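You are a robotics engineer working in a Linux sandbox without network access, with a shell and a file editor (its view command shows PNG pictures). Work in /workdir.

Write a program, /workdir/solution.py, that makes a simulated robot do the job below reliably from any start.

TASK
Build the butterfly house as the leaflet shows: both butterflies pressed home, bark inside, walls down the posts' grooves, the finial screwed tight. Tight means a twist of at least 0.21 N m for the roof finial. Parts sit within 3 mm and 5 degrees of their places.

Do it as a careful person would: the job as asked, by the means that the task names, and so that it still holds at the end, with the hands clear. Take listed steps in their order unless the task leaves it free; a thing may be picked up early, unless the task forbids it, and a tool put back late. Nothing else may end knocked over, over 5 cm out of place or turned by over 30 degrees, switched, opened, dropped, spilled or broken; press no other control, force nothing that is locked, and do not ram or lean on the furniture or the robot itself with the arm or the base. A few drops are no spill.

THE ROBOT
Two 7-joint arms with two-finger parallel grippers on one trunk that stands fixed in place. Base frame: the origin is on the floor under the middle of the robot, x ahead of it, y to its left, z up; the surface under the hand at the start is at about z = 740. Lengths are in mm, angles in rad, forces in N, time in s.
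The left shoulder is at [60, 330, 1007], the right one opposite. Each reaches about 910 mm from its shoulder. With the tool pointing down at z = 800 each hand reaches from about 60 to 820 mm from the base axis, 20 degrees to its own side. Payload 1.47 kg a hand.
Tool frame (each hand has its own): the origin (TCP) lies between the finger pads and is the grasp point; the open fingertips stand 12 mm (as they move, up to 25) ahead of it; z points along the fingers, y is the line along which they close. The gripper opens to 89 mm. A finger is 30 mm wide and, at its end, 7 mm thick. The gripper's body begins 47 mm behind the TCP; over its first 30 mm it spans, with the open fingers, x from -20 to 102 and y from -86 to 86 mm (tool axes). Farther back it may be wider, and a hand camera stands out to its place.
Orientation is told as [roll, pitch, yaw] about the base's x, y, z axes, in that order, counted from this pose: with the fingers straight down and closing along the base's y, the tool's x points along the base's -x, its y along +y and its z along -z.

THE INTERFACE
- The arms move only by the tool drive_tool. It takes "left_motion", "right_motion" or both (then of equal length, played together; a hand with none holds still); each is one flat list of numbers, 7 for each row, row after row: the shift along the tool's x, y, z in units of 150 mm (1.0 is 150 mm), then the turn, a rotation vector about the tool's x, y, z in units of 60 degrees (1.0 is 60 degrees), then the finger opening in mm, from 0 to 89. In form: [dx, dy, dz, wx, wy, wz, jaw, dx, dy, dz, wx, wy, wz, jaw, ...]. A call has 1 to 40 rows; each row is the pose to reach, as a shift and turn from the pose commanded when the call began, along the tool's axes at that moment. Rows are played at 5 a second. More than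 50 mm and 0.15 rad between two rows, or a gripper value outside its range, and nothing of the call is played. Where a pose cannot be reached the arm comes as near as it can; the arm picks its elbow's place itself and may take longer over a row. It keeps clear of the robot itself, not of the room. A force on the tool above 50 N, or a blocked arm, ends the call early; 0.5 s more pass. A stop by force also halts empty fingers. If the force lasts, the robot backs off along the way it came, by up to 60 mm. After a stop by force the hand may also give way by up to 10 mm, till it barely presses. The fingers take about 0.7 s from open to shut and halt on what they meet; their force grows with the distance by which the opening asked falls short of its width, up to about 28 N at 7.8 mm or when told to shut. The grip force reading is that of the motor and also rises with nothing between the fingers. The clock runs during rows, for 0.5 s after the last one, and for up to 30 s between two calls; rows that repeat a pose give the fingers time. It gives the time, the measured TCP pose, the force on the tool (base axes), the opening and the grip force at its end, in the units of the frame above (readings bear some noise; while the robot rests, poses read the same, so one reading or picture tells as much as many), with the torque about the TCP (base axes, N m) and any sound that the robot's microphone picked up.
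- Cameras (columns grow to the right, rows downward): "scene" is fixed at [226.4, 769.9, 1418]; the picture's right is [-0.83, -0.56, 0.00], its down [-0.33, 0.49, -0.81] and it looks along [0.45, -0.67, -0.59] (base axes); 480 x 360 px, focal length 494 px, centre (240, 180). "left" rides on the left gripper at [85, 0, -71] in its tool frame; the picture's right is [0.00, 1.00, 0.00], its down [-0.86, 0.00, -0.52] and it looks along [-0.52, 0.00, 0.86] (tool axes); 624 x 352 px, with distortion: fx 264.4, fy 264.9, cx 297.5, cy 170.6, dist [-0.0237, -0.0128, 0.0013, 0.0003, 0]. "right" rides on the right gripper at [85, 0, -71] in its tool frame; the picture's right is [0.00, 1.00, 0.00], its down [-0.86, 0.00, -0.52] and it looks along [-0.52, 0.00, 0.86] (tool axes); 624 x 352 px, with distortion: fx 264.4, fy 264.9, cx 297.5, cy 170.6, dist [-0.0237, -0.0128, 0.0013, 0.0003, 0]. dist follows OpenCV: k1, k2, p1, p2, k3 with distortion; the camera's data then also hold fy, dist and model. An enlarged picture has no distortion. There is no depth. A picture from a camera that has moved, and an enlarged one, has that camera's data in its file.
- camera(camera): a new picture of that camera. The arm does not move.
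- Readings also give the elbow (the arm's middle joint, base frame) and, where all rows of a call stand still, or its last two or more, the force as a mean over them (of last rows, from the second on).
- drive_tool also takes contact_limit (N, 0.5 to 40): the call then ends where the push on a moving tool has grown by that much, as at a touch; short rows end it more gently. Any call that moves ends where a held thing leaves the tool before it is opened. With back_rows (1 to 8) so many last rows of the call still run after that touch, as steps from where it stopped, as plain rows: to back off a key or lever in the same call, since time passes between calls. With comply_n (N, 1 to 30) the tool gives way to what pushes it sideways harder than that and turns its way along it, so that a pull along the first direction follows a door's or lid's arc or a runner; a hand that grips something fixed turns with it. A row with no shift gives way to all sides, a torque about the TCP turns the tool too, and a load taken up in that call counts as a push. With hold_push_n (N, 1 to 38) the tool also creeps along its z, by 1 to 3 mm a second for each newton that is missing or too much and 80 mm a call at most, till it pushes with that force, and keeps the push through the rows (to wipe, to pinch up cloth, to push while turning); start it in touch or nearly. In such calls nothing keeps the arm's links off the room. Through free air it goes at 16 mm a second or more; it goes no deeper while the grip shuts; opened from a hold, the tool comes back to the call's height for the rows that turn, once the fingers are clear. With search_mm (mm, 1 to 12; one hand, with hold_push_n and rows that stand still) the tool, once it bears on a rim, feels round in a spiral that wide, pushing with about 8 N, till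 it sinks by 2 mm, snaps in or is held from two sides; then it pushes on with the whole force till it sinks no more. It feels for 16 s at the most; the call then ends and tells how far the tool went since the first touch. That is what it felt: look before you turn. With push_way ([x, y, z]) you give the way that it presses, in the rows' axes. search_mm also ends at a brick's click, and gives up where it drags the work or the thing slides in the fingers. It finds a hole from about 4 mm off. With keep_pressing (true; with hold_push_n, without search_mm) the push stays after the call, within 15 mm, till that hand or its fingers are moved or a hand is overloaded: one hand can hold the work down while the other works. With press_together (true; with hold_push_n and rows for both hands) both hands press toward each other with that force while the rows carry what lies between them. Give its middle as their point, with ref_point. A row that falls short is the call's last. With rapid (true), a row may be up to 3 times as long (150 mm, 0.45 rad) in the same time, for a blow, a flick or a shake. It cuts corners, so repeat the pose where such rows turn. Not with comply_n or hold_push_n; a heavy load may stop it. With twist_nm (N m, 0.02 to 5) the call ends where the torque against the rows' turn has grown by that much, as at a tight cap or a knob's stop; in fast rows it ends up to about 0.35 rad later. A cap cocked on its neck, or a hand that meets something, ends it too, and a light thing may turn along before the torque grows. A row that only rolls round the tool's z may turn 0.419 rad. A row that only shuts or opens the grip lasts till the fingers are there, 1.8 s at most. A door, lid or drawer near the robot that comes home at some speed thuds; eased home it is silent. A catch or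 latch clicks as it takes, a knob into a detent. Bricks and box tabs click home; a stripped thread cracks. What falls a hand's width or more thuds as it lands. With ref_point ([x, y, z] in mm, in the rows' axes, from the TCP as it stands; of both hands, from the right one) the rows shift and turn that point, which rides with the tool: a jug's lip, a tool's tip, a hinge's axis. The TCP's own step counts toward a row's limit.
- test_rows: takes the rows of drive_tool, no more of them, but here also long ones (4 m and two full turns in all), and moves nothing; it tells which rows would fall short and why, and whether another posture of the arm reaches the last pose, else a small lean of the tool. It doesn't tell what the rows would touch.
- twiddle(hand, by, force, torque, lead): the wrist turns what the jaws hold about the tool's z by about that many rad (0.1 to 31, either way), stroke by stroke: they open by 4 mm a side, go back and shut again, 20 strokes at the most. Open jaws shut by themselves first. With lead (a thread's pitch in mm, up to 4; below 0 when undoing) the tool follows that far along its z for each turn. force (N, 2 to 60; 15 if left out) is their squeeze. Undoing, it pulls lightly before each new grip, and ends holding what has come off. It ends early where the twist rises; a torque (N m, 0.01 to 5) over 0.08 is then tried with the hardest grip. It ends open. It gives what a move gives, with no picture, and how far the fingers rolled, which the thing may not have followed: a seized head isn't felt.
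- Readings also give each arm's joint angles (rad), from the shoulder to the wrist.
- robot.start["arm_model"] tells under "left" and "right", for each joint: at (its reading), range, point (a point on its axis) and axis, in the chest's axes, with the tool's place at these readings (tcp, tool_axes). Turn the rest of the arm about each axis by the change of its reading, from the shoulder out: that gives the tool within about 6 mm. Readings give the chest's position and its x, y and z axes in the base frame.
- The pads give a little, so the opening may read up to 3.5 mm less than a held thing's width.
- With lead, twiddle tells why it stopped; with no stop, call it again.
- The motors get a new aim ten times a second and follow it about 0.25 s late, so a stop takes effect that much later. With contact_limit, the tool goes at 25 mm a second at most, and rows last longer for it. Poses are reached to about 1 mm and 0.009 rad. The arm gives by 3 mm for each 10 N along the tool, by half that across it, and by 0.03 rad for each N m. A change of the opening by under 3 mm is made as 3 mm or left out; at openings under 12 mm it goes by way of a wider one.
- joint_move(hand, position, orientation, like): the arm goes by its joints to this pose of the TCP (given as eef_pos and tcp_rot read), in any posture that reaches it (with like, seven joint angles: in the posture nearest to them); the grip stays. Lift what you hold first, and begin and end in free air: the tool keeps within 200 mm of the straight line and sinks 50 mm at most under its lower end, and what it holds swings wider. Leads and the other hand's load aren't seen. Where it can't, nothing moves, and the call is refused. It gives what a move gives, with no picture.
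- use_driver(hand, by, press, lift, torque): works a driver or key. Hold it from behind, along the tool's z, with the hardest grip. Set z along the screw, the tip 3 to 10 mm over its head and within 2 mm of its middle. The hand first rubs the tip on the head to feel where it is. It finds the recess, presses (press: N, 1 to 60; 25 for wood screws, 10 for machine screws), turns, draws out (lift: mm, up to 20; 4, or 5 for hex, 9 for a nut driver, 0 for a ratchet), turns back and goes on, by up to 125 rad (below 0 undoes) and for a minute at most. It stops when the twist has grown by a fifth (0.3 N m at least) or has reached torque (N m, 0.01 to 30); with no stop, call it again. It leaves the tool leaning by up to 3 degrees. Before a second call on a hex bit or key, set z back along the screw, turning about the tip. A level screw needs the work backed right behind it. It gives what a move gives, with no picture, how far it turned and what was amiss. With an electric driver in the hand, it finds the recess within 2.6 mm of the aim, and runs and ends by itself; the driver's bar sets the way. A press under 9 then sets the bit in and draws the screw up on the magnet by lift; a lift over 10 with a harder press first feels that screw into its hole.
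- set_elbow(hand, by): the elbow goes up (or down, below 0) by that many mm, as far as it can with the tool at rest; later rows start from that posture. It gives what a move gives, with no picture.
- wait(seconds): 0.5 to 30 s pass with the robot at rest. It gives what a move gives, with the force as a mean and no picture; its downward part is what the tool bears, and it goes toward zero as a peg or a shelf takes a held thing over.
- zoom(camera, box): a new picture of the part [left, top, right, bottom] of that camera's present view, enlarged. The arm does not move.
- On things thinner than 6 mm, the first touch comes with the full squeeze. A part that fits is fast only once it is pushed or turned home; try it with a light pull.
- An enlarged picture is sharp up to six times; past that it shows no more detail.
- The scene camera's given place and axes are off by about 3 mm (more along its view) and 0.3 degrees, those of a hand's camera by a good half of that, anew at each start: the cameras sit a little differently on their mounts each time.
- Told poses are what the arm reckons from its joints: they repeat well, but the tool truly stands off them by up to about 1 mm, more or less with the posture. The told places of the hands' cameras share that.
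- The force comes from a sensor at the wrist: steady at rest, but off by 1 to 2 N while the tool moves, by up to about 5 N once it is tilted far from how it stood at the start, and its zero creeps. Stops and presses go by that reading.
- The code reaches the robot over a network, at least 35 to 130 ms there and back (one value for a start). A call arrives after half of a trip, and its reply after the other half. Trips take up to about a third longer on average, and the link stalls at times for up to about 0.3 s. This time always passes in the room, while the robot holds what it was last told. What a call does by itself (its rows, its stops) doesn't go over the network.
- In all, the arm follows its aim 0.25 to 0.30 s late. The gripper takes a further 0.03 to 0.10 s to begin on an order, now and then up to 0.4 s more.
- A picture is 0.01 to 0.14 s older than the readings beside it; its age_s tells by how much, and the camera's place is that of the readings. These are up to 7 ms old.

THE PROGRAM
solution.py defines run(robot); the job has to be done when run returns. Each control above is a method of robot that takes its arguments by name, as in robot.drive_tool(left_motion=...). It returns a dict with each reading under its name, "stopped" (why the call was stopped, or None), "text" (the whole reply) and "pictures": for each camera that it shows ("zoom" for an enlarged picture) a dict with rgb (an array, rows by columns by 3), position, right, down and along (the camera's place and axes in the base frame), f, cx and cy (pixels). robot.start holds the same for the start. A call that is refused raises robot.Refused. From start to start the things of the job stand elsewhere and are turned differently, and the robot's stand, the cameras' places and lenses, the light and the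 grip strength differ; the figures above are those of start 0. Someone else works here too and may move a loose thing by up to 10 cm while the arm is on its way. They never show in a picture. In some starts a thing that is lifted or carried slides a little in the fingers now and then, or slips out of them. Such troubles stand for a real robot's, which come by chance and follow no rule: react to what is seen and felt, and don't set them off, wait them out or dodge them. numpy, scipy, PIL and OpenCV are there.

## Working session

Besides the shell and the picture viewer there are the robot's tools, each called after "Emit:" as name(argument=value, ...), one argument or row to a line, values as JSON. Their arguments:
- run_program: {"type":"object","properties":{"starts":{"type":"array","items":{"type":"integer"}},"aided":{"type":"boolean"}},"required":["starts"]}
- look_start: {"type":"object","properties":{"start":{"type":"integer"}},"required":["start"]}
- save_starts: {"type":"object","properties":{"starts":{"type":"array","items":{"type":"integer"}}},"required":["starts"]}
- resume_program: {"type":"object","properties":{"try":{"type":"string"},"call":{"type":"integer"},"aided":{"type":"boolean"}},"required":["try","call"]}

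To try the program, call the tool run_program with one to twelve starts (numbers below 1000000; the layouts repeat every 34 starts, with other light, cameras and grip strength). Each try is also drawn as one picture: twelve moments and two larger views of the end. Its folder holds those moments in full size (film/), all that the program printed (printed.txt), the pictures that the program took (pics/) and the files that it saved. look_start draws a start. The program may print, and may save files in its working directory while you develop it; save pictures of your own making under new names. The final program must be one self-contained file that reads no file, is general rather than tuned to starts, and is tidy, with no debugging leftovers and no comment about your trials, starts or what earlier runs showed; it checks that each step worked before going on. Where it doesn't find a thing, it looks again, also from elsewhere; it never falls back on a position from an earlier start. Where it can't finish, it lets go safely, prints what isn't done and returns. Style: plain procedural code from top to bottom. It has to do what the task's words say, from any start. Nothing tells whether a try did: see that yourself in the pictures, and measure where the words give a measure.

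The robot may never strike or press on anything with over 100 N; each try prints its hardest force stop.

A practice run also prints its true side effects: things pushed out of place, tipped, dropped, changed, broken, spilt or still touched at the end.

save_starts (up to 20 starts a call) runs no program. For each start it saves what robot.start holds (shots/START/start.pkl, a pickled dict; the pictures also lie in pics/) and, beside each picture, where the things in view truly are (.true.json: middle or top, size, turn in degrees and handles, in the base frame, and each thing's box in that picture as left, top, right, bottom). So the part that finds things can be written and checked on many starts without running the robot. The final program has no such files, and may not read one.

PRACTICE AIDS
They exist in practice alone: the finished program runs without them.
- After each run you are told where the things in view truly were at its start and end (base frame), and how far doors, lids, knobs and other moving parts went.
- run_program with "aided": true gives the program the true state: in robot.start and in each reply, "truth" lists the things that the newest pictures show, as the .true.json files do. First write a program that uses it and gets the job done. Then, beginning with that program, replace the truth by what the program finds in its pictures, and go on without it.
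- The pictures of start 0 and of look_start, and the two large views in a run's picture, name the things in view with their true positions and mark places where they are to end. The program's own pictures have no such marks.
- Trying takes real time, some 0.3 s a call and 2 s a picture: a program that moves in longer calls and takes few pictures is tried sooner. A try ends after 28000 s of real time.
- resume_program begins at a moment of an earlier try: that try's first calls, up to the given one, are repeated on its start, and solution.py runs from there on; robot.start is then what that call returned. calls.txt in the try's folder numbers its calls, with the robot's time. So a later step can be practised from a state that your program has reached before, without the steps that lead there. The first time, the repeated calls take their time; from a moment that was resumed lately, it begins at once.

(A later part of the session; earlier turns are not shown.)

```bash
cd /workdir && cat src/h_build.py; cat edit.py; cat t32.py; cat t34.py
```

```text
# ---------------------------------------------------------------- the job

PITCH = 1.0
THREAD = 6.0
TIGHT = 0.24
TORQUES = (0.3, 0.35, 0.4)
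# How far aside, above and askew a part may be in its seat before it is sent home.
LEEWAY = {**dict.fromkeys(WALLS, (5, 125, 4)), "finial": (5, 14, 8), "roof": (4, 4.5, 4), "bark": (9, 4.5, 10)}


def open_seats(step, floor):
    return [seat for seat in step if not any(t["done"] and norm((t["seat"] - seat[1])[:3, 3]) < 8 for t in members(floor))]


def is_over(thing, seat, floor):
    """Whether a part is in this seat of the floor, though it may still have to be sent home."""
    kind, middle = thing["kind"], SHAPES[thing["kind"]]["middle"]
    if thing["base"] is not floor or kind != seat[0]:
        return False
    home = alike(kind, seat[1], thing["seat"])
    x, y, z = at(thing["seat"], middle) - at(home, middle)
    aside, above, angle = LEEWAY.get(kind, (2.5, 4.5, 4))
    return np.hypot(x, y) < aside and z < above and apart(home, thing["seat"])[1] < angle


def note_done(thing, seat, floor):
    seat_in(thing, floor, floor["pose"] @ alike(seat[0], seat[1], inv(floor["pose"]) @ thing["pose"]))
    thing["done"] = True


def next_route(seats, floor):
    """The part to move next, its seat, its route and the effort. Easy routes come first, and the far posts."""
    held = [t for t in NOW["things"] if t["held"]]
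    if all(seat[0] == "post" for seat in seats):
        seats = sorted(seats, key=lambda seat: -sum(norm((t["pose"] - floor["pose"] @ seat[1])[:3, 3])
                                                    for t in things_of("post") if not t["done"] and t["pose"] is not None))
    for effort in range(4):
        for seat in seats:
            routes = [(thing, seat, route(thing, goal_for(seat, floor), effort), effort) for thing in held or things_of(seat[0])
                      if thing["kind"] == seat[0] and not thing["done"] and thing["pose"] is not None
                      and is_free(thing, floor["pose"] @ seat[1], floor)]
            routes = [r for r in routes if r[2]]
            if routes:
                return min(routes, key=lambda r: sum(map(cost, r[2])))
    return None


def in_the_way(floor, T):
    """The small parts that lie where the floor would."""
    return [t for t in obstacles(floor) if t["kind"] in SMALL and t["base"] is None
            and clearance(placed(t["pose"], part_balls(t["kind"])), [dict(floor, pose=T)], 20.0, -np.inf) < 14]


def move_aside(thing, reserved):
    """The best move that puts a part out of the way, if it can be so that it is ready for its last move."""
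    last = [(hand, grasp) for hand in HANDS for grasp in grasps(thing["kind"]) if will_do(thing["kind"], grasp)]
    places = standing_places(thing, reserved)
    ready = [place for place in places if any(way_at(thing, place, *hold) for hold in last)]
    return min(moves_to(thing, ready) or moves_to(thing, places + lying_places(thing, reserved)), key=cost, default=None)


def rehearse(floor, T):
    """Plans the job with the floor at this pose. Returns how many seats would stay open, and the moves that lay it there."""
    saved, moves, missed = [dict(t) for t in NOW["things"]], [], 0
    for thing in in_the_way(floor, T) + [floor] if T is not floor["pose"] else ():
        if thing is floor:
            ranked = sorted(moves_to(floor, [spot("floor", T, None, 0)]), key=cost)
            move = next((move for move in ranked[:4] if can_carry(floor, *move)), None)
        else:
            move = move_aside(thing, dict(floor, pose=T))
        if move is None:
            missed = np.inf
            break
        moves.append((thing, *move))
        seat_in(thing, move[1]["place"]["base"], move[1]["pose"])
    for step in STEPS if not missed else ():
        while found := next_route(open_seats(step, floor), floor):
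            set_pose(found[0], T @ found[1][1])
            note_done(*found[:2], floor)
            missed += 0.2 * max(0, found[3] - 1)
            missed += found[0]["kind"] in BUTTERFLIES and not ways_to_press(found[0], found[0]["pose"])
        missed += len(open_seats(step, floor))
    for thing, state in zip(NOW["things"], saved):
        thing.update(state)
    return missed, moves


def floor_spots(floor):
    """Spots for the floor, those first at which both hands can work well."""
    outline = np.array([(x, y, 12, 0) for x in range(-72, 73, 9) for y in range(-132, 67, 9)
                        if abs(x) == 72 or y in (-132, 66) or x % 36 == (y + 105) % 36 == 0], float)
    grid = np.array(list(itertools.product(range(490, 620, 10), range(-200, 221, 15), range(-180, 180, 10))))
    poses = np.array([yawed(yaw, (x, y, TABLE)) for x, y, yaw in grid])
    balls, others = placed(poses, outline), obstacles(floor, *members(floor))
    room = clearance(balls, [t for t in others if t["kind"] not in SMALL], 70.0, -np.inf)
    costs = np.abs(grid[:, 0] - 530) / 25 + np.abs(np.abs(grid[:, 2]) - 90) / 20 + 60 / room.clip(1) \
        + norm(poses[:, :3, 3] - floor["pose"][:3, 3]) / 150 + norm(poses[:, :3, 0] - floor["pose"][:3, 0]) / 3
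    for thing in others:
        if thing["kind"] in SMALL:
            costs += 1.5 * (clearance(balls, [thing], 20.0, -np.inf) < 15)
    costs[(room < 10) | (balls[..., 0].min(1) < 410)] = np.inf
    while np.isfinite(costs.min()):
        best = poses[costs.argmin()]
        yield best
        costs[(norm(poses[:, :3, 3] - best[:3, 3]) < 35) & (poses[:, :3, 0] @ best[:3, 0] > 0.93)] = np.inf


def site_floor(floor):
    """Lays the floor where the hands can reach all of the house."""
    least, plan = np.inf, []
    for T in [floor["pose"]] * at_rest(floor)[1] + list(itertools.islice(floor_spots(floor), 12)):
        if least > 0.1 and not things_of("roof")[0]["done"]:
            missed, moves = rehearse(floor, T)
            missed += 0.05 * bool(moves) + 0.5 * (T[0, 3] > 595 and not members(floor))
            if missed < least:
                least, plan = missed, moves
    for thing, pick, drop in plan:
        if not take(thing, pick, drop["pose"][:3, 3]):
            return
        let_go(thing, drop["place"]["base"], carry(thing, drop))
        if apart(thing["pose"], drop["pose"])[0] > 12:
            return
    if least < 1 or not plan:
        NOW["site"] = floor["pose"]


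def hold_down(hand, floor):
    """Holds the house still for the other hand, by pressing on its roof from the side with the shut fingertips."""
    others = obstacles() + arm_things(OTHER[hand]) + [dict(kind="whirl", pose=tool(OTHER[hand]))]
    ways = []
    for face, skew, lean, roll in itertools.product(range(0, 360, 90), (-30, 0, 30), (75, 85), (0, 90, 270)):
        T = floor["pose"] @ yawed(face) @ leaning((-56, 0, 206), skew, lean, roll) @ pose((0, 0, -tip_reach(0)))
        path = [T, T @ pose((0, 0, -BACK_OFF)), shifted(T, -14 * Z)]
        room = clearance(placed(np.array(path[:2]), gripper_balls(0)), others, 10.0).min()
        arm = reach(hand, path, others) if room > 2 else None
        if arm:
            ways.append((arm[1] + abs(skew) / 30 + 6 / room + norm(arm[0][1] - reading(hand, "joint angles")) / 3, path, arm[0]))
    if not ways:
        raise Trouble("the house cannot be held")
    _, (T, back, _), arm = min(ways, key=lambda way: way[0])
    set_gap(hand, 0)
    travel(hand, arm[1])
    steer(hand, T, contact_limit=5)
    steer(hand, shifted(T, -22 * Z), speed=10, contact_limit=3)
    play(hand, [NOW["aim"][hand]] * 10, hold_push_n=14, push_way=(-tool(hand)[2, :3]).tolist(), keep_pressing=True)
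    return T, back


def turn_finial(thing, by, torque):
    """Turns the finial down the rod, stroke by stroke. Tells whether it met resistance."""
    hand = thing["held"]
    reply = order("twiddle", hand=hand, by=by, lead=PITCH, force=15, torque=torque)
    NOW["aim"][hand], NOW["gap"][hand] = tool(hand), thing["grasp"]["open"]
    thing["sunk"] += reply["fingers rolled"] / (2 * np.pi) * PITCH
    return bool(reply["stopped"])


def twist_taken(thing):
    """The twist that the finial takes from the hardest grip."""
    hand, twists = thing["held"], [0]
    start = NOW["aim"][hand]
    rest()
    slack = reading(hand, "moment")[2]
    set_gap(hand, 0)
    for turn in (4, 8, 12) if holds(hand, thing["grasp"]["width"]) else ():
        play(hand, [start @ yawed(turn)])
        twists.append(reading(hand, "moment")[2] - slack)
    set_gap(hand, thing["grasp"]["open"])
    glide(hand, start)
    return max(twists)


def screw_on(thing, floor, home):
    """Screws the gripped finial tight and lets go. Its first turns centre the house, which is then held still."""
    helper, way_back = OTHER[thing["held"]], ()
    if thing["sunk"] < 1:
        turn_finial(thing, 12, TORQUES[0])
    with contextlib.suppress(Trouble):
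        way_back = hold_down(helper, floor)
    for torque in TORQUES:
        while thing["sunk"] < THREAD + 3 and not turn_finial(thing, 14, torque):
            pass
        thing["done"] = thing["sunk"] > THREAD - 2.5 and twist_taken(thing) > TIGHT
        if thing["done"]:
            break
    for T in way_back:
        steer(helper, T, speed=60)
    let_go(thing, floor, home)
    if not thing["done"]:
        thing["sunk"] = min(thing["sunk"], THREAD)
        raise Trouble("the finial is not tight")


def doubt_bark():
    """Has the bark looked at once more, before the roof hides it."""
    for thing in things_of("bark"):
        thing["done"] = False


def send_home(thing, seat, floor):
    """Presses a part that is in its seat all the way down."""
    kind, home = thing["kind"], floor["pose"] @ alike(seat[0], seat[1], thing["seat"])
    if kind == "finial":
        way = cheapest(way_at(thing, present_spot(thing), hand, grasp)
                       for hand in HANDS for grasp in grasps(kind) if will_do(kind, grasp))
        if way is None or not grip(thing, way, home[:3, 3]):
            raise Trouble("the finial could not be gripped on its rod")
        screw_on(thing, floor, floor["pose"] @ seat[1])
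    elif kind in BUTTERFLIES:
        if push_home(thing, home, 44) > 1.5 and "snap" not in NOW["heard"]:
            raise Trouble(f"the {kind} did not snap in")
    elif kind in WALLS and (thing["pose"] - home)[2, 3] > 2.5:
        if push_home(thing, home, 15) > 2.5:
            raise Trouble(f"the {kind} sticks in its grooves")
    elif kind == "bark":
        thing["leans"] = leans(thing, seat[1])
        if thing["leans"] and thing["drags"] < 6 and (way := way_to_right(thing, floor["pose"] @ seat[1])):
            return set_upright(thing, way)
    note_done(thing, seat, floor)
    if kind == "front wall":
        doubt_bark()


def make_move(seats, floor):
    """Takes one part one move nearer to its seat."""
    for thing, seat in itertools.product(members(floor), seats):
        if not thing["done"] and is_over(thing, seat, floor):
            return send_home(thing, seat, floor)
    found = next_route(seats, floor)
    if found is None:
        for thing in things_of(*(seat[0] for seat in seats)) * (not any(map(load, HANDS))):
            if thing["pose"] is not None and not thing["base"] and thing["drags"] < 4 and (way := way_to_drag(thing)):
                return drag(thing, way)
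        NOW.pop("site")
        for thing in NOW["things"]:
            thing["failed"] = ()
        raise Trouble("no part can be brought to its seat")
    thing, _, ((pick, drop), *later), _ = found
    if thing["held"]:
        park(OTHER[thing["held"]], drop["pose"][:3, 3])
    elif not take(thing, pick, drop["pose"][:3, 3] + drop["place"]["sunk"] * Z):
        return
    if drop is ANYWHERE:
        return put_down(thing)
    if later and "arm" in later[0][0]["place"]:
        return hand_over(thing, drop, later[0][0])
    T = carry(thing, drop)
    if not later and thing["kind"] == "finial":
        thing["sunk"] = 0
        return screw_on(thing, floor, T)
    thing["done"] = not later and thing["kind"] in BUTTERFLIES and "snap" in NOW["heard"]
    let_go(thing, drop["place"]["base"], T)


def work_on(seats, floor, troubles):
    """Makes the next move, after clearing up what the last troubles have left."""
    for thing in filter(None, map(load, HANDS)):
        check_grip(thing)
        if troubles and not lost():
            look_at_held(thing)
            note_failure(thing, thing["held"], thing["grasp"])
    if (troubles or lost()) and not look_for_lost() and any(t["kind"] in ("floor", *(s[0] for s in seats)) for t in lost()):
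        raise Trouble("not found: " + ", ".join(t["kind"] for t in lost()))
    if troubles and seats[0][0] == "roof" and not (things_of("roof")[0]["held"] or things_of("roof")[0]["base"]):
        return doubt_bark()
    sited = "site" in NOW and apart(NOW["site"], floor["pose"])[0] < 15
    for thing in filter(None, map(load, HANDS)):
        if "site" not in NOW or troubles > 3:
            return put_down(thing)
    if sited or any(map(load, HANDS)):
        make_move(seats, floor)
    else:
        site_floor(floor)


def build():
    """Works through the leaflet, for as long as it gets on."""
    floor, troubles, idle, most = things_of("floor")[0], 0, 0, 0
    while idle < 24 and (seats := next(filter(None, (open_seats(step, floor) for step in STEPS)), None)):
        try:
            work_on(seats, floor, troubles)
            troubles = 0
        except Exception as trouble:
            print(f"{trouble}; trying again")
            troubles += 1
        done = sum(t["done"] for t in NOW["things"])
        idle, most = (idle + 1) * (done <= most), max(done, most)


def begin(robot):
    NOW.clear()
    NOW.update(robot=robot, read=dict(robot.start), things=[], heard="", wood={}, gauged=set(), **{"at rest": True})
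    NOW.update(aim={hand: tool(hand) for hand in HANDS}, gap=dict.fromkeys(HANDS, 89), mount=dict.fromkeys(HANDS, np.zeros(3)))
    add_thing("leaflet", pose((LEAFLET, 0, TABLE)))
    add_thing("floor")
    for kind, stock in STOCK.items():
        rack = add_thing(kind)
        for part, (_, seat) in zip(stock, SEATS[kind]):
            add_thing(part, None, rack, seat)
    for kind in ("roof", *BUTTERFLIES, "cup", "finial"):
        add_thing(kind)


def run(robot):
    begin(robot)
    build()
    for thing in filter(None, map(load, HANDS)):
        with contextlib.suppress(Trouble):
            put_down(thing)
    for hand in HANDS:
        with contextlib.suppress(Trouble):
            rise(hand)
            park(hand)
    missing = [seat[0] for step in STEPS for seat in open_seats(step, things_of("floor")[0])]
    missing += ["bark upright" for thing in things_of("bark") if thing.get("leans")]
    print("Not done: " + ", ".join(missing) if missing else "The butterfly house is built.")
def sub(f,*pairs):
    s=open('/workdir/src/'+f).read()
    for a,b in zip(pairs[::2],pairs[1::2]):
        assert s.count(a)==1,(f,a,s.count(a));s=s.replace(a,b)
    open('/workdir/src/'+f,'w').write(s)
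import dev,mock,time
from dev import *
for run,kind in (('030_start110','side wall'),('030_start124','back wall')):
    dev.begin(mock.Robot(0));fl=state_of(run)
    th=[t for t in things_of(kind) if not t['done']][0];print(run,ypr(th['pose']).round(),th['base'],at_rest(th)[1])
    print([(t['kind'],ypr(t['pose']).round()[:4].tolist()) for t in NOW['things'] if not t['done']])
    others=obstacles(th);T=present_pose(th)
    for sort in ((False,14),(True,14),(True,7)):
        o=[]
        for g in grasps(kind,*sort):
            for U in present_spot(th)['poses']:
                if (U@g['tool'])[2,2]>0.2: continue
                p=tool_path(g,U,10+RISE);r=room_for(g,p,others);r2=room_for(g,p,[t for t in others if t['kind']!='leaflet'])
                if r2>-2: o.append((round(r,1),round(r2,1),[h[0] for h in HANDS if reach(h,p,[])],p[0][:3,3].round().tolist(),g['lean']))
        print(sort,len(o),sorted(o,reverse=True)[:10])
    t=time.time();print('drag',way_to_drag(th),time.time()-t)
import dev
from dev import *
ims=[]
for run,n,i in (('030_start35','0849_refit_held_sidewall',2),('030_start35','0822_refit_sidewall',0),('030_start121','1593_refit_sidewall',1),('030_start35','0994_refit_held_frontwall',0),('030_start121','1940_refit_held_frontwall',0),('030_start36','1197_refit_held_frontwall',0)):
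    r=rec(run,n);v=r['views'][i];U=fit_edges(SHAPES[r['kind']],r['fit']['pose'],doubt(1.5,1,1),[v],r['known'])['pose']
    side=np.sign(at(inv(U),v['eye'])[1])
    T=U@pose((0,3*side,0),np.array([[1,0,0],[0,0,-1],[0,1,0.]]))
    ims.append(ortho_m([v],T,(-48,48),(-10,160),3,10))
cv2.imwrite('tmp/a.png',np.hstack(ims))
```

```bash
cd /workdir && cat src/b_arms.py; cat src/d_robot.py
```

```text
# ---------------------------------------------------------------- the arms and the room that they need

TABLE = 740.0
LEAFLET = 868.0
SHOULDER = {"left": np.array([60, 330, 1007.0]), "right": np.array([60, -330, 1007.0])}
SIDE = {"left": 1, "right": -1}
SIGNS = {"left": np.array([-1, 1, -1, 1, -1, 1, -1.0]), "right": np.ones(7)}
LOWEST = np.array([-3.054, -2.024, -3.054, 0.5, -3.054, -1.658, -3.054])
HIGHEST = np.array([3.054, 2.059, 3.054, 3.0, 3.054, 2.4, 3.054])
UPPER_ARM, FOREARM, WRIST = np.array([[52.5, 0, 293], [-77.5, 0, 342.5], [-76, 0, 97]])
FLANGE = yawed(180, (0, 0, 150))
DOWN = np.diag([-1.0, 1, -1])
CAMERA = pose((85, 0, -70.5), np.array([[0, 1, 0], [-0.855, 0, -0.5186], [-0.5186, 0, 0.855]]).T)
HOUSING = [taper([(-47, 21, 49), (-105, 30, 49), (-150, 37.5, 38)]), box((-58, -30), (-16, 16), (-122, -85)),
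           solid(at(CAMERA, list(itertools.product((-15, 15), (-15, 15), (-30, -1))))),
           solid([(x, y, z) for x, z in ((30, -112), (30, -148), (104, -100), (88, -88)) for y in (-12, 12)])]
LINK_BALLS = ((4, np.outer(np.arange(-300, 1, 50), Z), 60), (5, np.array([[-40, 0, 0]]), 62),
              (6, np.outer(np.arange(-135, -20, 22), Z), 52))
# The searches for a way, in their order: the room that is wanted, the kind of search and its effort.
SEARCHES = ((25, "vias", 0), (25, "level", 0), (25, "vias", 30), (16, "level", 0), (16, "vias", 30), (16, "trees", 200),
            (9, "level", 0), (9, "trees", 300), (4, "trees", 500))


def spin(axis, angle):
    """Turns about the y axis (1) or the z axis (2) by an array of angles."""
    i, j = (axis + 1) % 3, (axis + 2) % 3
    R = np.zeros(np.shape(angle) + (3, 3))
    R[..., axis, axis] = 1
    R[..., i, i] = R[..., j, j] = np.cos(angle)
    R[..., j, i] = np.sin(angle)
    R[..., i, j] = -R[..., j, i]
    return R


def forward(hand, q):
    """The poses of the seven joints and of the tool, for one posture or for many."""
    q = np.asarray(q) * SIGNS[hand]
    frames = [pose(SHOULDER[hand])]
    for k, offset in enumerate((0, 0, 0, UPPER_ARM, FOREARM, 0, WRIST)):
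        link = np.zeros(q.shape[:-1] + (4, 4))
        link[..., :3, :3], link[..., :3, 3], link[..., 3, 3] = spin(2 - k % 2, q[..., k]), offset, 1
        frames.append(frames[-1] @ link)
    return frames[1:] + [frames[-1] @ FLANGE]


def postures(hand, T):
    """The postures that bring the tool to a pose, sampled along the last joint."""
    q7 = np.linspace(-2.9, 2.9, 120)
    flange = T @ inv(FLANGE)
    R6 = flange[:3, :3] @ spin(2, -q7)
    wrist = flange[:3, 3] - R6 @ WRIST - SHOULDER[hand]
    cosine = (norm(wrist) ** 2 - norm(UPPER_ARM) ** 2 - norm(FOREARM) ** 2) / (2 * norm(UPPER_ARM) * norm(FOREARM))
    q7, R6, wrist, cosine = (v[np.abs(cosine) < 1] for v in (q7, R6, wrist, cosine))
    q4 = np.arccos(cosine) + np.arccos(unit(UPPER_ARM) @ unit(FOREARM))
    seen4, seen6 = UPPER_ARM @ spin(1, q4) + FOREARM, np.einsum("nij,ni->nj", R6, wrist)
    cosine = seen4[:, 2] / np.hypot(seen6[:, 0], seen6[:, 2])
    q7, R6, q4, seen4, seen6, cosine = (v[np.abs(cosine) < 1] for v in (q7, R6, q4, seen4, seen6, cosine))
    q6 = -np.arccos(cosine) - np.arctan2(seen6[:, 0], seen6[:, 2])
    seen5 = np.einsum("nij,nj->ni", spin(1, q6), seen6)
    q5 = np.arctan2(seen4[:, 1], seen4[:, 0]) - np.arctan2(seen5[:, 1], seen5[:, 0])
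    R3 = R6 @ spin(1, -q6) @ spin(2, -q5) @ spin(1, -q4)
    q1, q2, q3 = np.arctan2(R3[:, 1, 2], R3[:, 0, 2]), np.arccos(R3[:, 2, 2].clip(-1, 1)), np.arctan2(R3[:, 2, 1], -R3[:, 2, 0])
    Q = np.r_[np.c_[q1, q2, q3, q4, q5, q6, q7], np.c_[q1 + np.pi, -q2, q3 + np.pi, q4, q5, q6, q7]]
    return ((Q + np.pi) % (2 * np.pi) - np.pi) * SIGNS[hand]


def strain(Q):
    """How awkward postures are: near a joint's end, stretched, twisted or with a straight wrist."""
    spare = np.minimum(Q - LOWEST, HIGHEST - Q)
    cost = 12 * (np.maximum(0.5 - spare, 0) ** 2).sum(-1) + 0.25 * (Q[..., [0, 2, 4]] ** 2).sum(-1)
    return np.where((spare.min(-1) > 0.15) & (Q[..., 5] > 0.25), cost + np.maximum(0.6 - Q[..., 5], 0), np.inf)


def follow(hand, Q, T):
    """The postures that the arm takes on a short straight way from the postures Q to the pose T (nan: none)."""
    for _ in range(12):
        frames = forward(hand, Q)
        tool = frames[7]
        miss = np.c_[(T[:3, 3] - tool[:, :3, 3]) / 300,
                     Rotation.from_matrix(T[:3, :3] @ tool[:, :3, :3].transpose(0, 2, 1)).as_rotvec()]
        if norm(miss).max() < 1e-3:
            break
        axes = np.stack([frames[k][:, :3, 2 - k % 2] for k in range(7)], 1) * SIGNS[hand][:, None]
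        arms = np.stack([tool[:, :3, 3] - frames[k][:, :3, 3] for k in range(7)], 1)
        rates = np.concatenate([np.cross(axes, arms) / 300, axes], 2)
        step = (rates @ np.linalg.solve(rates.transpose(0, 2, 1) @ rates + 1e-4 * np.eye(6), miss[..., None]))[..., 0]
        Q = Q + step / np.maximum(1, norm(step) / 0.25)[:, None]
    return np.where(norm(miss)[:, None] < 2e-3, Q, np.nan)


def dots(solids, spacing):
    """Points spread over the skins of solids, their corners among them."""
    points = [s["points"] for s in solids]
    for triangle in np.concatenate([s["triangles"] for s in solids]):
        n = int(norm(triangle - np.roll(triangle, 1, 0)).max() * 1.5 / spacing) + 1
        points.append(np.array([(i, j, n - i - j) for i in range(n + 1) for j in range(n + 1 - i)]) / n @ triangle)
    points = np.concatenate(points)
    return points[np.sort(np.unique(np.rint(points / spacing), axis=0, return_index=True)[1])]


@functools.cache
def gripper_solids(gap):
    return finger_solids(gap) + HOUSING


def gripper_at(T, gap):
    """A gripper as a thing to keep clear of."""
    return dict(pose=T, model=dict(solids=gripper_solids(gap), corners=SHAPES["hand"]["corners"]))


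@functools.cache
def gripper_balls(gap, coarse=False):
    """Points on the gripper and between its fingers, with the room that each needs around it."""
    solids = gripper_solids(gap)
    groups = ((solids[:8], 14, 3), (solids[8:], 22, 8)) if coarse else ((solids[:4], 6, 1), (solids[4:], 12, 5))
    between = [(x, 0, z, 1) for x in (-15, 0, 15) for z in (-20, -30, -40)]
    return np.concatenate([np.c_[points, np.full(len(points), room)]
                           for group, spacing, room in groups for points in [dots(group, spacing)]] + [between])


@functools.cache
def part_balls(kind):
    points = dots(SHAPES[kind]["solids"], 5 + SHAPES[kind]["size"] / 30)
    return np.c_[points, np.zeros(len(points))]


def placed(T, balls):
    """Balls (x, y, z, radius) as carried by one pose or by many."""
    centres = balls[:, :3] @ np.swapaxes(T[..., :3, :3], -1, -2) + T[..., None, :3, 3]
    return np.concatenate([centres, np.broadcast_to(balls[:, 3:], centres.shape[:-1] + (1,))], -1)


def link_balls(frames):
    return np.concatenate([placed(frames[k], np.c_[points, np.full(len(points), radius)])
                           for k, points, radius in LINK_BALLS], -2)


def clearance(balls, things, enough=25.0, table=TABLE, rod=6):
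    """The least room between each set of balls and the table or the things. The thin rod counts as thicker."""
    flat = balls.reshape(-1, 4)
    room = np.minimum(flat[:, 2] - flat[:, 3] - table, enough)
    low, high = (flat[:, :3] - flat[:, 3:] - enough).T.copy(), (flat[:, :3] + flat[:, 3:] + enough).T.copy()
    for thing in things:
        model = thing.get("model") or SHAPES[thing["kind"]]
        corners = at(thing["pose"], model["corners"])
        near = np.flatnonzero(low[2] < corners[:, 2].max())
        for k in (0, 1):
            near = near[(low[k, near] < corners[:, k].max()) & (high[k, near] > corners[:, k].min())]
        if len(near):
            local = at(inv(thing["pose"]), flat[near, :3])
            for piece in model["solids"]:
                radius = flat[near, 3] + rod * (np.sort(piece["high"] - piece["low"])[1] < 7)
                beyond = norm(local - local.clip(piece["low"], piece["high"]))
                close = beyond - radius < room[near]
                distance = outside(piece, local[close])
                distance = np.where(distance > 0, np.maximum(distance, beyond[close]), distance) - radius[close]
                room[near[close]] = np.minimum(room[near[close]], distance)
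    return room.reshape(balls.shape[:-1]).min(-1)


def within_reach(hand, poses):
    return all(norm(at(T, (0, 0, -247)) - SHOULDER[hand]) < 720 and SIDE[hand] * T[1, 3] > -270 for T in poses)


def reach(hand, poses, things):
    """The easiest postures for straight moves from the first of the poses to each other one, and their strain."""
    if not within_reach(hand, poses):
        return None
    Q = postures(hand, poses[0])
    cost = strain(Q)
    if not np.isfinite(cost).any():
        return None
    Q = Q[np.argsort(cost)[:min(np.isfinite(cost).sum(), 25):3]]
    Q = np.stack([Q] + [follow(hand, Q, T) for T in poses[1:]], 1)
    Q = Q[np.isfinite(strain(Q)).all(1)]
    if len(Q):
        Q = Q[clearance(link_balls(forward(hand, Q)), things, 10.0).min(1) > 5]
    if not len(Q):
        return None
    cost = strain(Q).max(1)
    return Q[cost.argmin()], cost.min()


def joint_distance(a, b):
    return norm((a - b) * (1.5, 1.5, 1, 1.2, 0.6, 0.6, 0.4))


def nudged(hand, q, by, yaw=0.0):
    """The posture that an arm takes when its tool shifts and turns by so much, or None if that is too awkward."""
    T = forward(hand, q)[7]
    q = follow(hand, q[None], shifted(turned(T, yaw * Z, T[:3, 3]), by))[0]
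    return q if np.isfinite(strain(q)) else None


def grow_way(hand, start, goal, free_share, tries):
    """Grows a tree of postures from each end until the two meet. Returns the postures on that way."""
    trees = [[[start]], [[goal]]]
    for k in range(tries):
        own, other = trees[k % 2], trees[1 - k % 2]
        if k % 6 < 4:
            by = RNG.normal((0, 0, 40), 70) if k % 5 else RNG.uniform(20, 150) * Z
            target = nudged(hand, own[RNG.integers(len(own))][-1], by, RNG.normal(0, 0.5) * (k % 5 > 2))
        else:
            target = start + RNG.random() * (goal - start) + RNG.normal(size=7) * RNG.uniform(0.1, 0.7)
        for tree in (own, other) if target is not None and np.isfinite(strain(target)) else ():
            path = min(tree, key=lambda path: joint_distance(path[-1], target))
            share = free_share(path[-1], target)
            if share < 1:
                target = path[-1] + 0.75 * share * (target - path[-1])
                if joint_distance(path[-1], target) < 0.05:
                    break
            tree.append(path + [target])
            if share == 1 and tree is other:
                return trees[0][-1] + trees[1][-1][-2::-1]
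    return []


def shortest_way(nodes, penalties, free_share, free, tries):
    """The cheapest free way from the first of these postures to the last one. Some pairs are known to be free."""
    length = joint_distance(nodes[:, None], nodes) + penalties + penalties[:, None]
    for _ in range(tries):
        before = dijkstra(length, indices=len(nodes) - 1, return_predecessors=True)[1]
        if before[0] < 0:
            break
        route = [0]
        while route[-1] != len(nodes) - 1:
            route.append(before[route[-1]])
        steps = list(zip(route, route[1:]))
        for a, b in steps[-1:] + steps[:-1]:
            if (a, b) not in free and free_share(nodes[a], nodes[b]) < 1:
                length[a, b] = length[b, a] = 0
                break
            free.add((a, b))
        else:
            return nodes[route]
    return None


def level_ways(hand, start, goal):
    """Ways on which the tool rises, goes across and turns about the vertical alone, then sinks; the lowest first."""
    A, B = forward(hand, np.array([start, goal]))[7]
    R, across = B[:3, :3] @ A[:3, :3].T, (B - A)[:3, 3] * (1, 1, 0)
    yaw = np.arctan2(R[1, 0] - R[0, 1], R[0, 0] + R[1, 1])
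    turn = min((yaw, yaw - 2 * np.pi * np.sign(yaw)), key=lambda turn: abs(abs(turn) - abs(goal[6] - start[6])))
    turns, shifts = int(abs(turn) / 0.45) + 1, int(norm(across) / 120) + 1
    turning, shifting = [(0 * Z, turn / turns)] * turns, [(across / shifts, 0)] * shifts
    both = [(across / max(turns, shifts), turn / max(turns, shifts))] * max(turns, shifts)
    for lift, steps in itertools.product((0, 40, 80, 120, 160), (both, shifting + turning, turning + shifting)):
        way = [start]
        for step in [((max(0, (B - A)[2, 3]) + lift) * Z, 0)] + steps:
            way.append(nudged(hand, way[-1], *step))
            if way[-1] is None:
                break
        else:
            yield way + [goal]


def find_way(hand, start, goal, groups, things, sway=None, tries=len(SEARCHES)):
    """Postures to pass on a free way to a goal, with these groups of balls riding on the tool.

    With a sway there is a load: it goes low over the bench, and tilts by at most so many degrees more than it has to."""
    ends = forward(hand, np.array([start, goal]))[7]

    def tilts(tools):
        return np.arccos((tools[:, 2, :3] @ ends[:, 2, :3].T).clip(-1, 1)).sum(1) / DEG / 2

    def room(Q):
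        frames = forward(hand, Q)
        tools, riding = frames[7], [placed(frames[7], balls) for balls in groups]
        front = tools[:, 0, 3] - 355 - 3 * wanted if sway else riding[0][..., 0].min(1) - 240
        spare = np.stack([clearance(balls, things, 40.0) for balls in riding + [link_balls(frames)]] + [front], 1)
        if sway:
            spare[(tilts(tools) > tilts(ends)[0] + sway) | (tools[:, 2, 3] > max(1100, *ends[:, 2, 3]) + 90)] = -np.inf
        return tools, spare

    def free_share(a, b):
        swing = norm(forward(hand, a)[7][:3, 3] - forward(hand, b)[7][:3, 3]) + 200 * np.abs(a - b).max()
        tools, spare = room(np.linspace(a, b, int(swing / 14) + 3))
        far = norm(tools[:, None, :3, 3] - ends[:, :3, 3])[..., None]
        free = (spare > np.minimum(wanted, (np.minimum(room_at_ends, wanted) - 3 + wanted / 120 * far).min(1))).all(1)
        return 1 if free.all() else max(0, free.argmin() - 1) / len(free)

    vias = []
    for wanted, search, count in SEARCHES[:tries]:
        room_at_ends = room(np.array([start, goal]))[1]
        for (T, q), k in itertools.product(zip(ends, (start, goal)), range(count * (search == "vias"))):
            aside = RNG.normal(size=3) * (60, 60, 0) * (k % 3) - RNG.uniform(0, 80) * T[:3, 2] * (k % 2)
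            via = nudged(hand, q, 240 * ((0.618 * k + wanted / 50) % 1) ** 1.5 * Z + aside)
            if via is not None and room(via[None])[1].min() > wanted:
                vias.append(via)
        if search == "vias":
            nodes = [start, *vias, goal]
        elif search == "trees":
            nodes = grow_way(hand, start, goal, free_share, count)
        else:
            nodes = next((way for way in (level_ways(hand, start, goal) if sway else ())
                          if all(free_share(a, b) == 1 for a, b in zip(way, way[1:]))), [])
        if nodes:
            nodes = np.array(nodes)
            height = (forward(hand, nodes)[7][:, 2, 3] - ends[:, 2, 3].max()).clip(0) * bool(sway)
            free = set() if search == "vias" else {(k, k + 1) for k in range(len(nodes))}
            way = shortest_way(nodes, 0.2 + height / 120, free_share, free, 200)
            if way is not None:
                return way
    return None


# ---------------------------------------------------------------- moving and looking

OTHER = {"left": "right", "right": "left"}
ABOVE_ALL = TABLE + 270


class Trouble(Exception):
    """A step did not go as meant."""


def order(control, **arguments):
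    try:
        reply = getattr(NOW["robot"], control)(**arguments)
    except NOW["robot"].Refused as refusal:
        raise Trouble(f"{control} was refused: {refusal}")
    NOW["read"].update(reply)
    NOW["heard"] += str(reply.get("heard", ""))
    NOW["at rest"] = control in ("wait", "zoom")
    return reply


def rest():
    """Lets the arms come to rest, before they look or measure."""
    if not NOW["at rest"]:
        order("wait", seconds=0.5)


def reading(hand, name):
    return np.array(NOW["read"][f"{hand}_{name}"], float)


def tool(hand):
    return pose(reading(hand, "eef_pos"), Rotation.from_euler("xyz", reading(hand, "tcp_rot")).as_matrix() @ DOWN)


def play(hand, poses, **options):
    """Moves the tool through poses, one to a row. Tells whether it got to the last one without a stop."""
    for first in range(0, len(poses), 20):
        part = poses[first:first + 20]
        steps = [inv(NOW["aim"][hand]) @ T for T in part]
        rows = [float(v) for step in steps for v in (*step[:3, 3] / 150, *rotvec(step) / (60 * DEG), NOW["gap"][hand])]
        reply = order("drive_tool", **{hand + "_motion": rows}, **options)
        distance, angle = apart(tool(hand), part[-1])
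        if reply["stopped"] or distance > 3.5 or angle > 2 or "hold_push_n" in options:
            NOW["aim"][hand] = tool(hand)
            return False
        NOW["aim"][hand] = part[-1]
    return True


def glide(hand, goal, speed=120, **options):
    """Moves the tool straight to a pose. Tells whether it got there without a stop."""
    start = NOW["aim"][hand]
    step = inv(start) @ goal
    count = int(max(norm(step[:3, 3]) / (speed / 5), norm(rotvec(step)) / 0.12)) + 1
    return play(hand, [start @ pose(step[:3, 3] * k / count, rot(rotvec(step) * k / count)) for k in range(1, count + 1)],
                **options)


def steer(hand, goal, **options):
    """Moves the tool so that it will read this pose."""
    return glide(hand, goal @ inv(tool(hand)) @ NOW["aim"][hand], **options)


def set_gap(hand, gap):
    NOW["gap"][hand] = gap
    order("drive_tool", **{hand + "_motion": [0.0] * 6 + [float(gap)]})


def load_balls(thing, grip, down):
    """The balls of a held thing in the tool's frame: as it is held, and as it would hang after a slide or a swing."""
    balls = np.concatenate([part_balls(thing["kind"])] + [placed(t["seat"], part_balls(t["kind"])) for t in members(thing)])
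    loose = [shifted(grip, 15 * down)]
    if thing["kind"] == "floor":
        loose += [turned(grip @ yawed(spun), swung * DEG * Y, 12 * Z) for swung, spun in ((7, 7), (-7, -7))]
    return [placed(grip, balls), np.concatenate([placed(T, balls) for T in loose])]


def rider_groups(hand):
    """The balls that ride on a tool: the gripper's and those of its load."""
    thing = load(hand)
    return [gripper_balls(round(float(reading(hand, "finger_gap")) / 4) * 4, True)] \
        + (load_balls(thing, thing["grip"], -tool(hand)[2, :3]) if thing else [])


def riders(hand, groups=3):
    return np.concatenate(rider_groups(hand)[:groups])


def sway_of(thing):
    """By how many degrees a thing may tilt on its way."""
    return 10 if members(thing) else 12 if thing["kind"] == "floor" else 40


def arm_at(hand, q):
    """An arm in a posture, as things that the other one has to keep clear of."""
    frames = forward(hand, q)
    return [dict(kind=kind, pose=frames[k]) for kind, k in (("hand", 7), ("wrist", 7), ("forearm", 4))]


def arm_things(hand):
    """The same for an arm as it stands, with its load."""
    thing = load(hand)
    return arm_at(hand, reading(hand, "joint angles")) + ([dict(thing, pose=tool(hand) @ thing["grip"])] if thing else [])


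def within_range(balls, thing):
    """Which balls could meet a thing if someone had moved it."""
    near = np.zeros(balls.shape[:-1], bool)
    for piece in SHAPES[thing["kind"]]["solids"]:
        points = at(thing["pose"], piece["points"])
        centre = points[:, :2].mean(0)
        near |= (norm(balls[..., :2] - centre) < norm(points[:, :2] - centre).max() + 100) \
            & (balls[..., 2] - balls[..., 3] < points[:, 2].max() + 10)
    return near


def swing(hand, q):
    """Takes an arm to a posture by its joints, if that way is free and the arm finds it. Tells whether it went."""
    tools = forward(hand, np.linspace(reading(hand, "joint angles"), q, 25))[7]
    if clearance(placed(tools, riders(hand)), obstacles()).min() < 8:
        return False
    try:
        reply = order("joint_move", hand=hand, position=tools[-1, :3, 3].tolist(), like=q.tolist(),
                      orientation=Rotation.from_matrix(tools[-1, :3, :3] @ DOWN).as_euler("xyz").tolist())
    except Trouble:
        return False
    if reply["stopped"] or apart(tool(hand), tools[-1])[0] > 5:
        NOW["aim"][hand] = tool(hand)
        raise Trouble("the arm stopped on its way")
    NOW["aim"][hand] = tools[-1]
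    return True


def take_posture(hand, goal):
    """Brings an arm into another posture for the same pose; in short steps, so that the tool hardly moves."""
    start = reading(hand, "joint angles")
    steps = int(np.abs(goal - start).max() / 0.3)
    for q in follow(hand, np.linspace(start, goal, steps + 2)[1:], forward(hand, goal)[7]) if steps else ():
        if not (np.isfinite(strain(q)) and swing(hand, q)):
            break


def travel(hand, goal):
    """Takes an arm to a posture, around whatever stands in the way.

    In free air an empty hand goes by its joints. Near things it first makes sure that they still stand there, and
    it feels its way down."""
    things = [t for t in obstacles() if t["kind"] != "leaflet"]
    unknown = [dict(kind="haze", pose=np.eye(4))] if lost() and lowest(hand) > ABOVE_ALL - 15 else []
    way = find_way(hand, reading(hand, "joint angles"), goal, rider_groups(hand), obstacles() + arm_things(OTHER[hand]) + unknown,
                   load(hand) and sway_of(load(hand)))
    if way is None:
        raise Trouble("there is no free way")
    for a, b in zip(way, way[1:]):
        tools = forward(hand, np.linspace(a, b, 21))[7]
        count = int(20 * max(max(d / 24, angle / 6) for d, angle in map(apart, tools, tools[1:]))) + 1
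        Q = np.linspace(a, b, count + 1)
        tools = forward(hand, Q)[7]
        balls = placed(tools, riders(hand))
        near = np.array([within_range(balls[1:], t) for t in things] + [balls[1:, :, 2] < TABLE + 50])
        sinking = ((balls[:-1, :, 2] - balls[1:, :, 2]) * near.any(0)).max(1) > 3
        care = np.where(sinking, 2, near.any((0, 2)) | bool(load(hand)))
        for level, run in itertools.groupby(range(count), care.__getitem__):
            run = list(run)
            for part in np.array_split(run, len(run) // 9 + 1 if level else int(np.abs(b - a).max() * len(run) / count / 1.7) + 1):
                if norm(tools[part[-1] + 1, :2, 3] - tool(hand)[:2, 3]) > 30:
                    check_ahead(hand, [t for t, close in zip(things, near) if t["kind"] in BIG and close[part].any()])
                if not (level == 0 and swing(hand, Q[part[-1] + 1])
                        or play(hand, tools[part + 1], **dict(contact_limit=10) if level == 2 else {})):
                    if level == 2 and clearance(placed(tool(hand), riders(hand)), things) > 0:
                        steer(hand, tools[part[0]], speed=60)
                    raise Trouble("the arm stopped on its way")
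    take_posture(hand, goal)


def go_to(hand, T):
    way = reach(hand, [T], obstacles() + arm_things(OTHER[hand]))
    if way is None:
        raise Trouble("a pose is out of reach")
    travel(hand, way[0][0])


def lowest(hand):
    return placed(tool(hand), riders(hand, 2))[:, 2].min()


def rise(hand):
    """Takes a hand up above everything on the bench."""
    if lowest(hand) < ABOVE_ALL:
        q = follow(hand, reading(hand, "joint angles")[None], shifted(tool(hand), (ABOVE_ALL + 15 - lowest(hand)) * Z))
        if np.isfinite(q).all():
            with contextlib.suppress(Trouble):
                travel(hand, q[0])


def leaning(place, heading, lean, roll=0):
    """A tool pose that points down and leans toward a heading; with no roll the camera is on the near side."""
    return pose(place, rot(Z * heading * DEG) @ rot(-Y * lean * DEG) @ DOWN @ rot(Z * roll * DEG))


def facing(place, point):
    """A tool pose from which the camera sees a point well above the fingers."""
    x, y, z = np.subtract(point, place)
    return leaning(place, np.arctan2(y, x) / DEG, np.clip(np.arctan2(np.hypot(x, y) + 90, -z) / DEG - 27, 0, 48))


def park(hand, watched=(570, 0, 800)):
    """Takes a hand out of the other one's way, with its camera toward a point."""
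    T = facing((420, SIDE[hand] * 490, 1130), watched)
    distance, angle = apart(tool(hand), T)
    if distance > 10 or angle > 12:
        go_to(hand, T)


def arm_blockers(hand):
    return [(gripper_solids(round(float(reading(hand, "finger_gap")))), tool(hand), 2.0)] \
        + [(SHAPES[t["kind"]]["solids"], t["pose"], 0.0) for t in arm_things(hand)[1:3]]


def blockers(*but):
    """What may hide these things from a camera: the other things, wherever they stand or are held."""
    return [(SHAPES[t["kind"]]["solids"], t["pose"], -0.1 if any(t is b["base"] for b in but) else 1.0)
            for t in obstacles(*but) if t["kind"] != "leaflet"] \
        + [(SHAPES[t["kind"]]["solids"], tool(t["held"]) @ t["grip"], 2.0)
           for t in NOW["things"] if t["held"] and not any(t is b for b in but)]


def take_view(hand, box):
    rest()
    picture = order("zoom", camera=hand, box=[float(v) for v in box])["pictures"]["zoom"]
    view = make_view(picture, (hand, *np.rint(NOW["aim"][hand][:3, 3] / 20)), NOW["mount"][hand])
    view.update(hand=hand, tool=tool(hand), gap=float(reading(hand, "finger_gap")))
    view["blockers"] = [(gripper_solids(round(view["gap"]))[:-3], view["tool"], 1.5), *arm_blockers(OTHER[hand])]
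    return view


def zoom(hand, points, margin=1.2):
    """An enlarged view from a hand's camera that holds these points."""
    lens = NOW["robot"].start["pictures"][hand]
    size = np.array(lens["rgb"].shape[1::-1], float)
    rays = at(inv(tool(hand) @ CAMERA), points)
    least = min(max(1 / 12, lens["f"] / rays[:, 2].clip(10).mean() / 16), 1 / 2)
    rays = (rays[:, :2] / np.maximum(rays[:, 2:], 10)).clip((-1.3, -0.75), (1.3, 0.75))
    r2 = (rays ** 2).sum(1, keepdims=True)
    pixels = rays * (1 + lens["dist"][0] * r2 + lens["dist"][1] * r2 ** 2) * lens["f"] + (lens["cx"], lens["cy"])
    half = size * np.clip((np.ptp(pixels, axis=0) / size).max() * margin / 2, least, 1 / 2)
    middle = ((pixels.min(0) + pixels.max(0)) / 2).clip(half, size - half)
    return take_view(hand, np.r_[middle - half, middle + half])


def mount_error(view):
    """How far a hand's camera sits off its told place, along its own axes, from the rims of the finger pads."""
    half, tip = view["gap"] / 2, tip_reach(view["gap"]) - 0.7
    pads = shape([box((-15, 13), (side * half, side * (half + 0.1)), (tip - 28, tip)) for side in (-1, 1)], step=0.5)
    x, y, z = pads["edge"].T
    rims = (np.abs(y) < half + 0.01) & ((z > tip - 0.01) | (x < -14.99))
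    pads.update({key: pads[key][rims] for key in EDGE_DATA})
    fit = fit_edges(pads, view["tool"], doubt(2.5, 0.02, 0.02), [dict(view, blockers=[])], [], view["eye"], 2)
    return view["from base"][:3, :3] @ (view["tool"] - fit["pose"])[:3, 3] if fit["match"] > 0.6 else None
```

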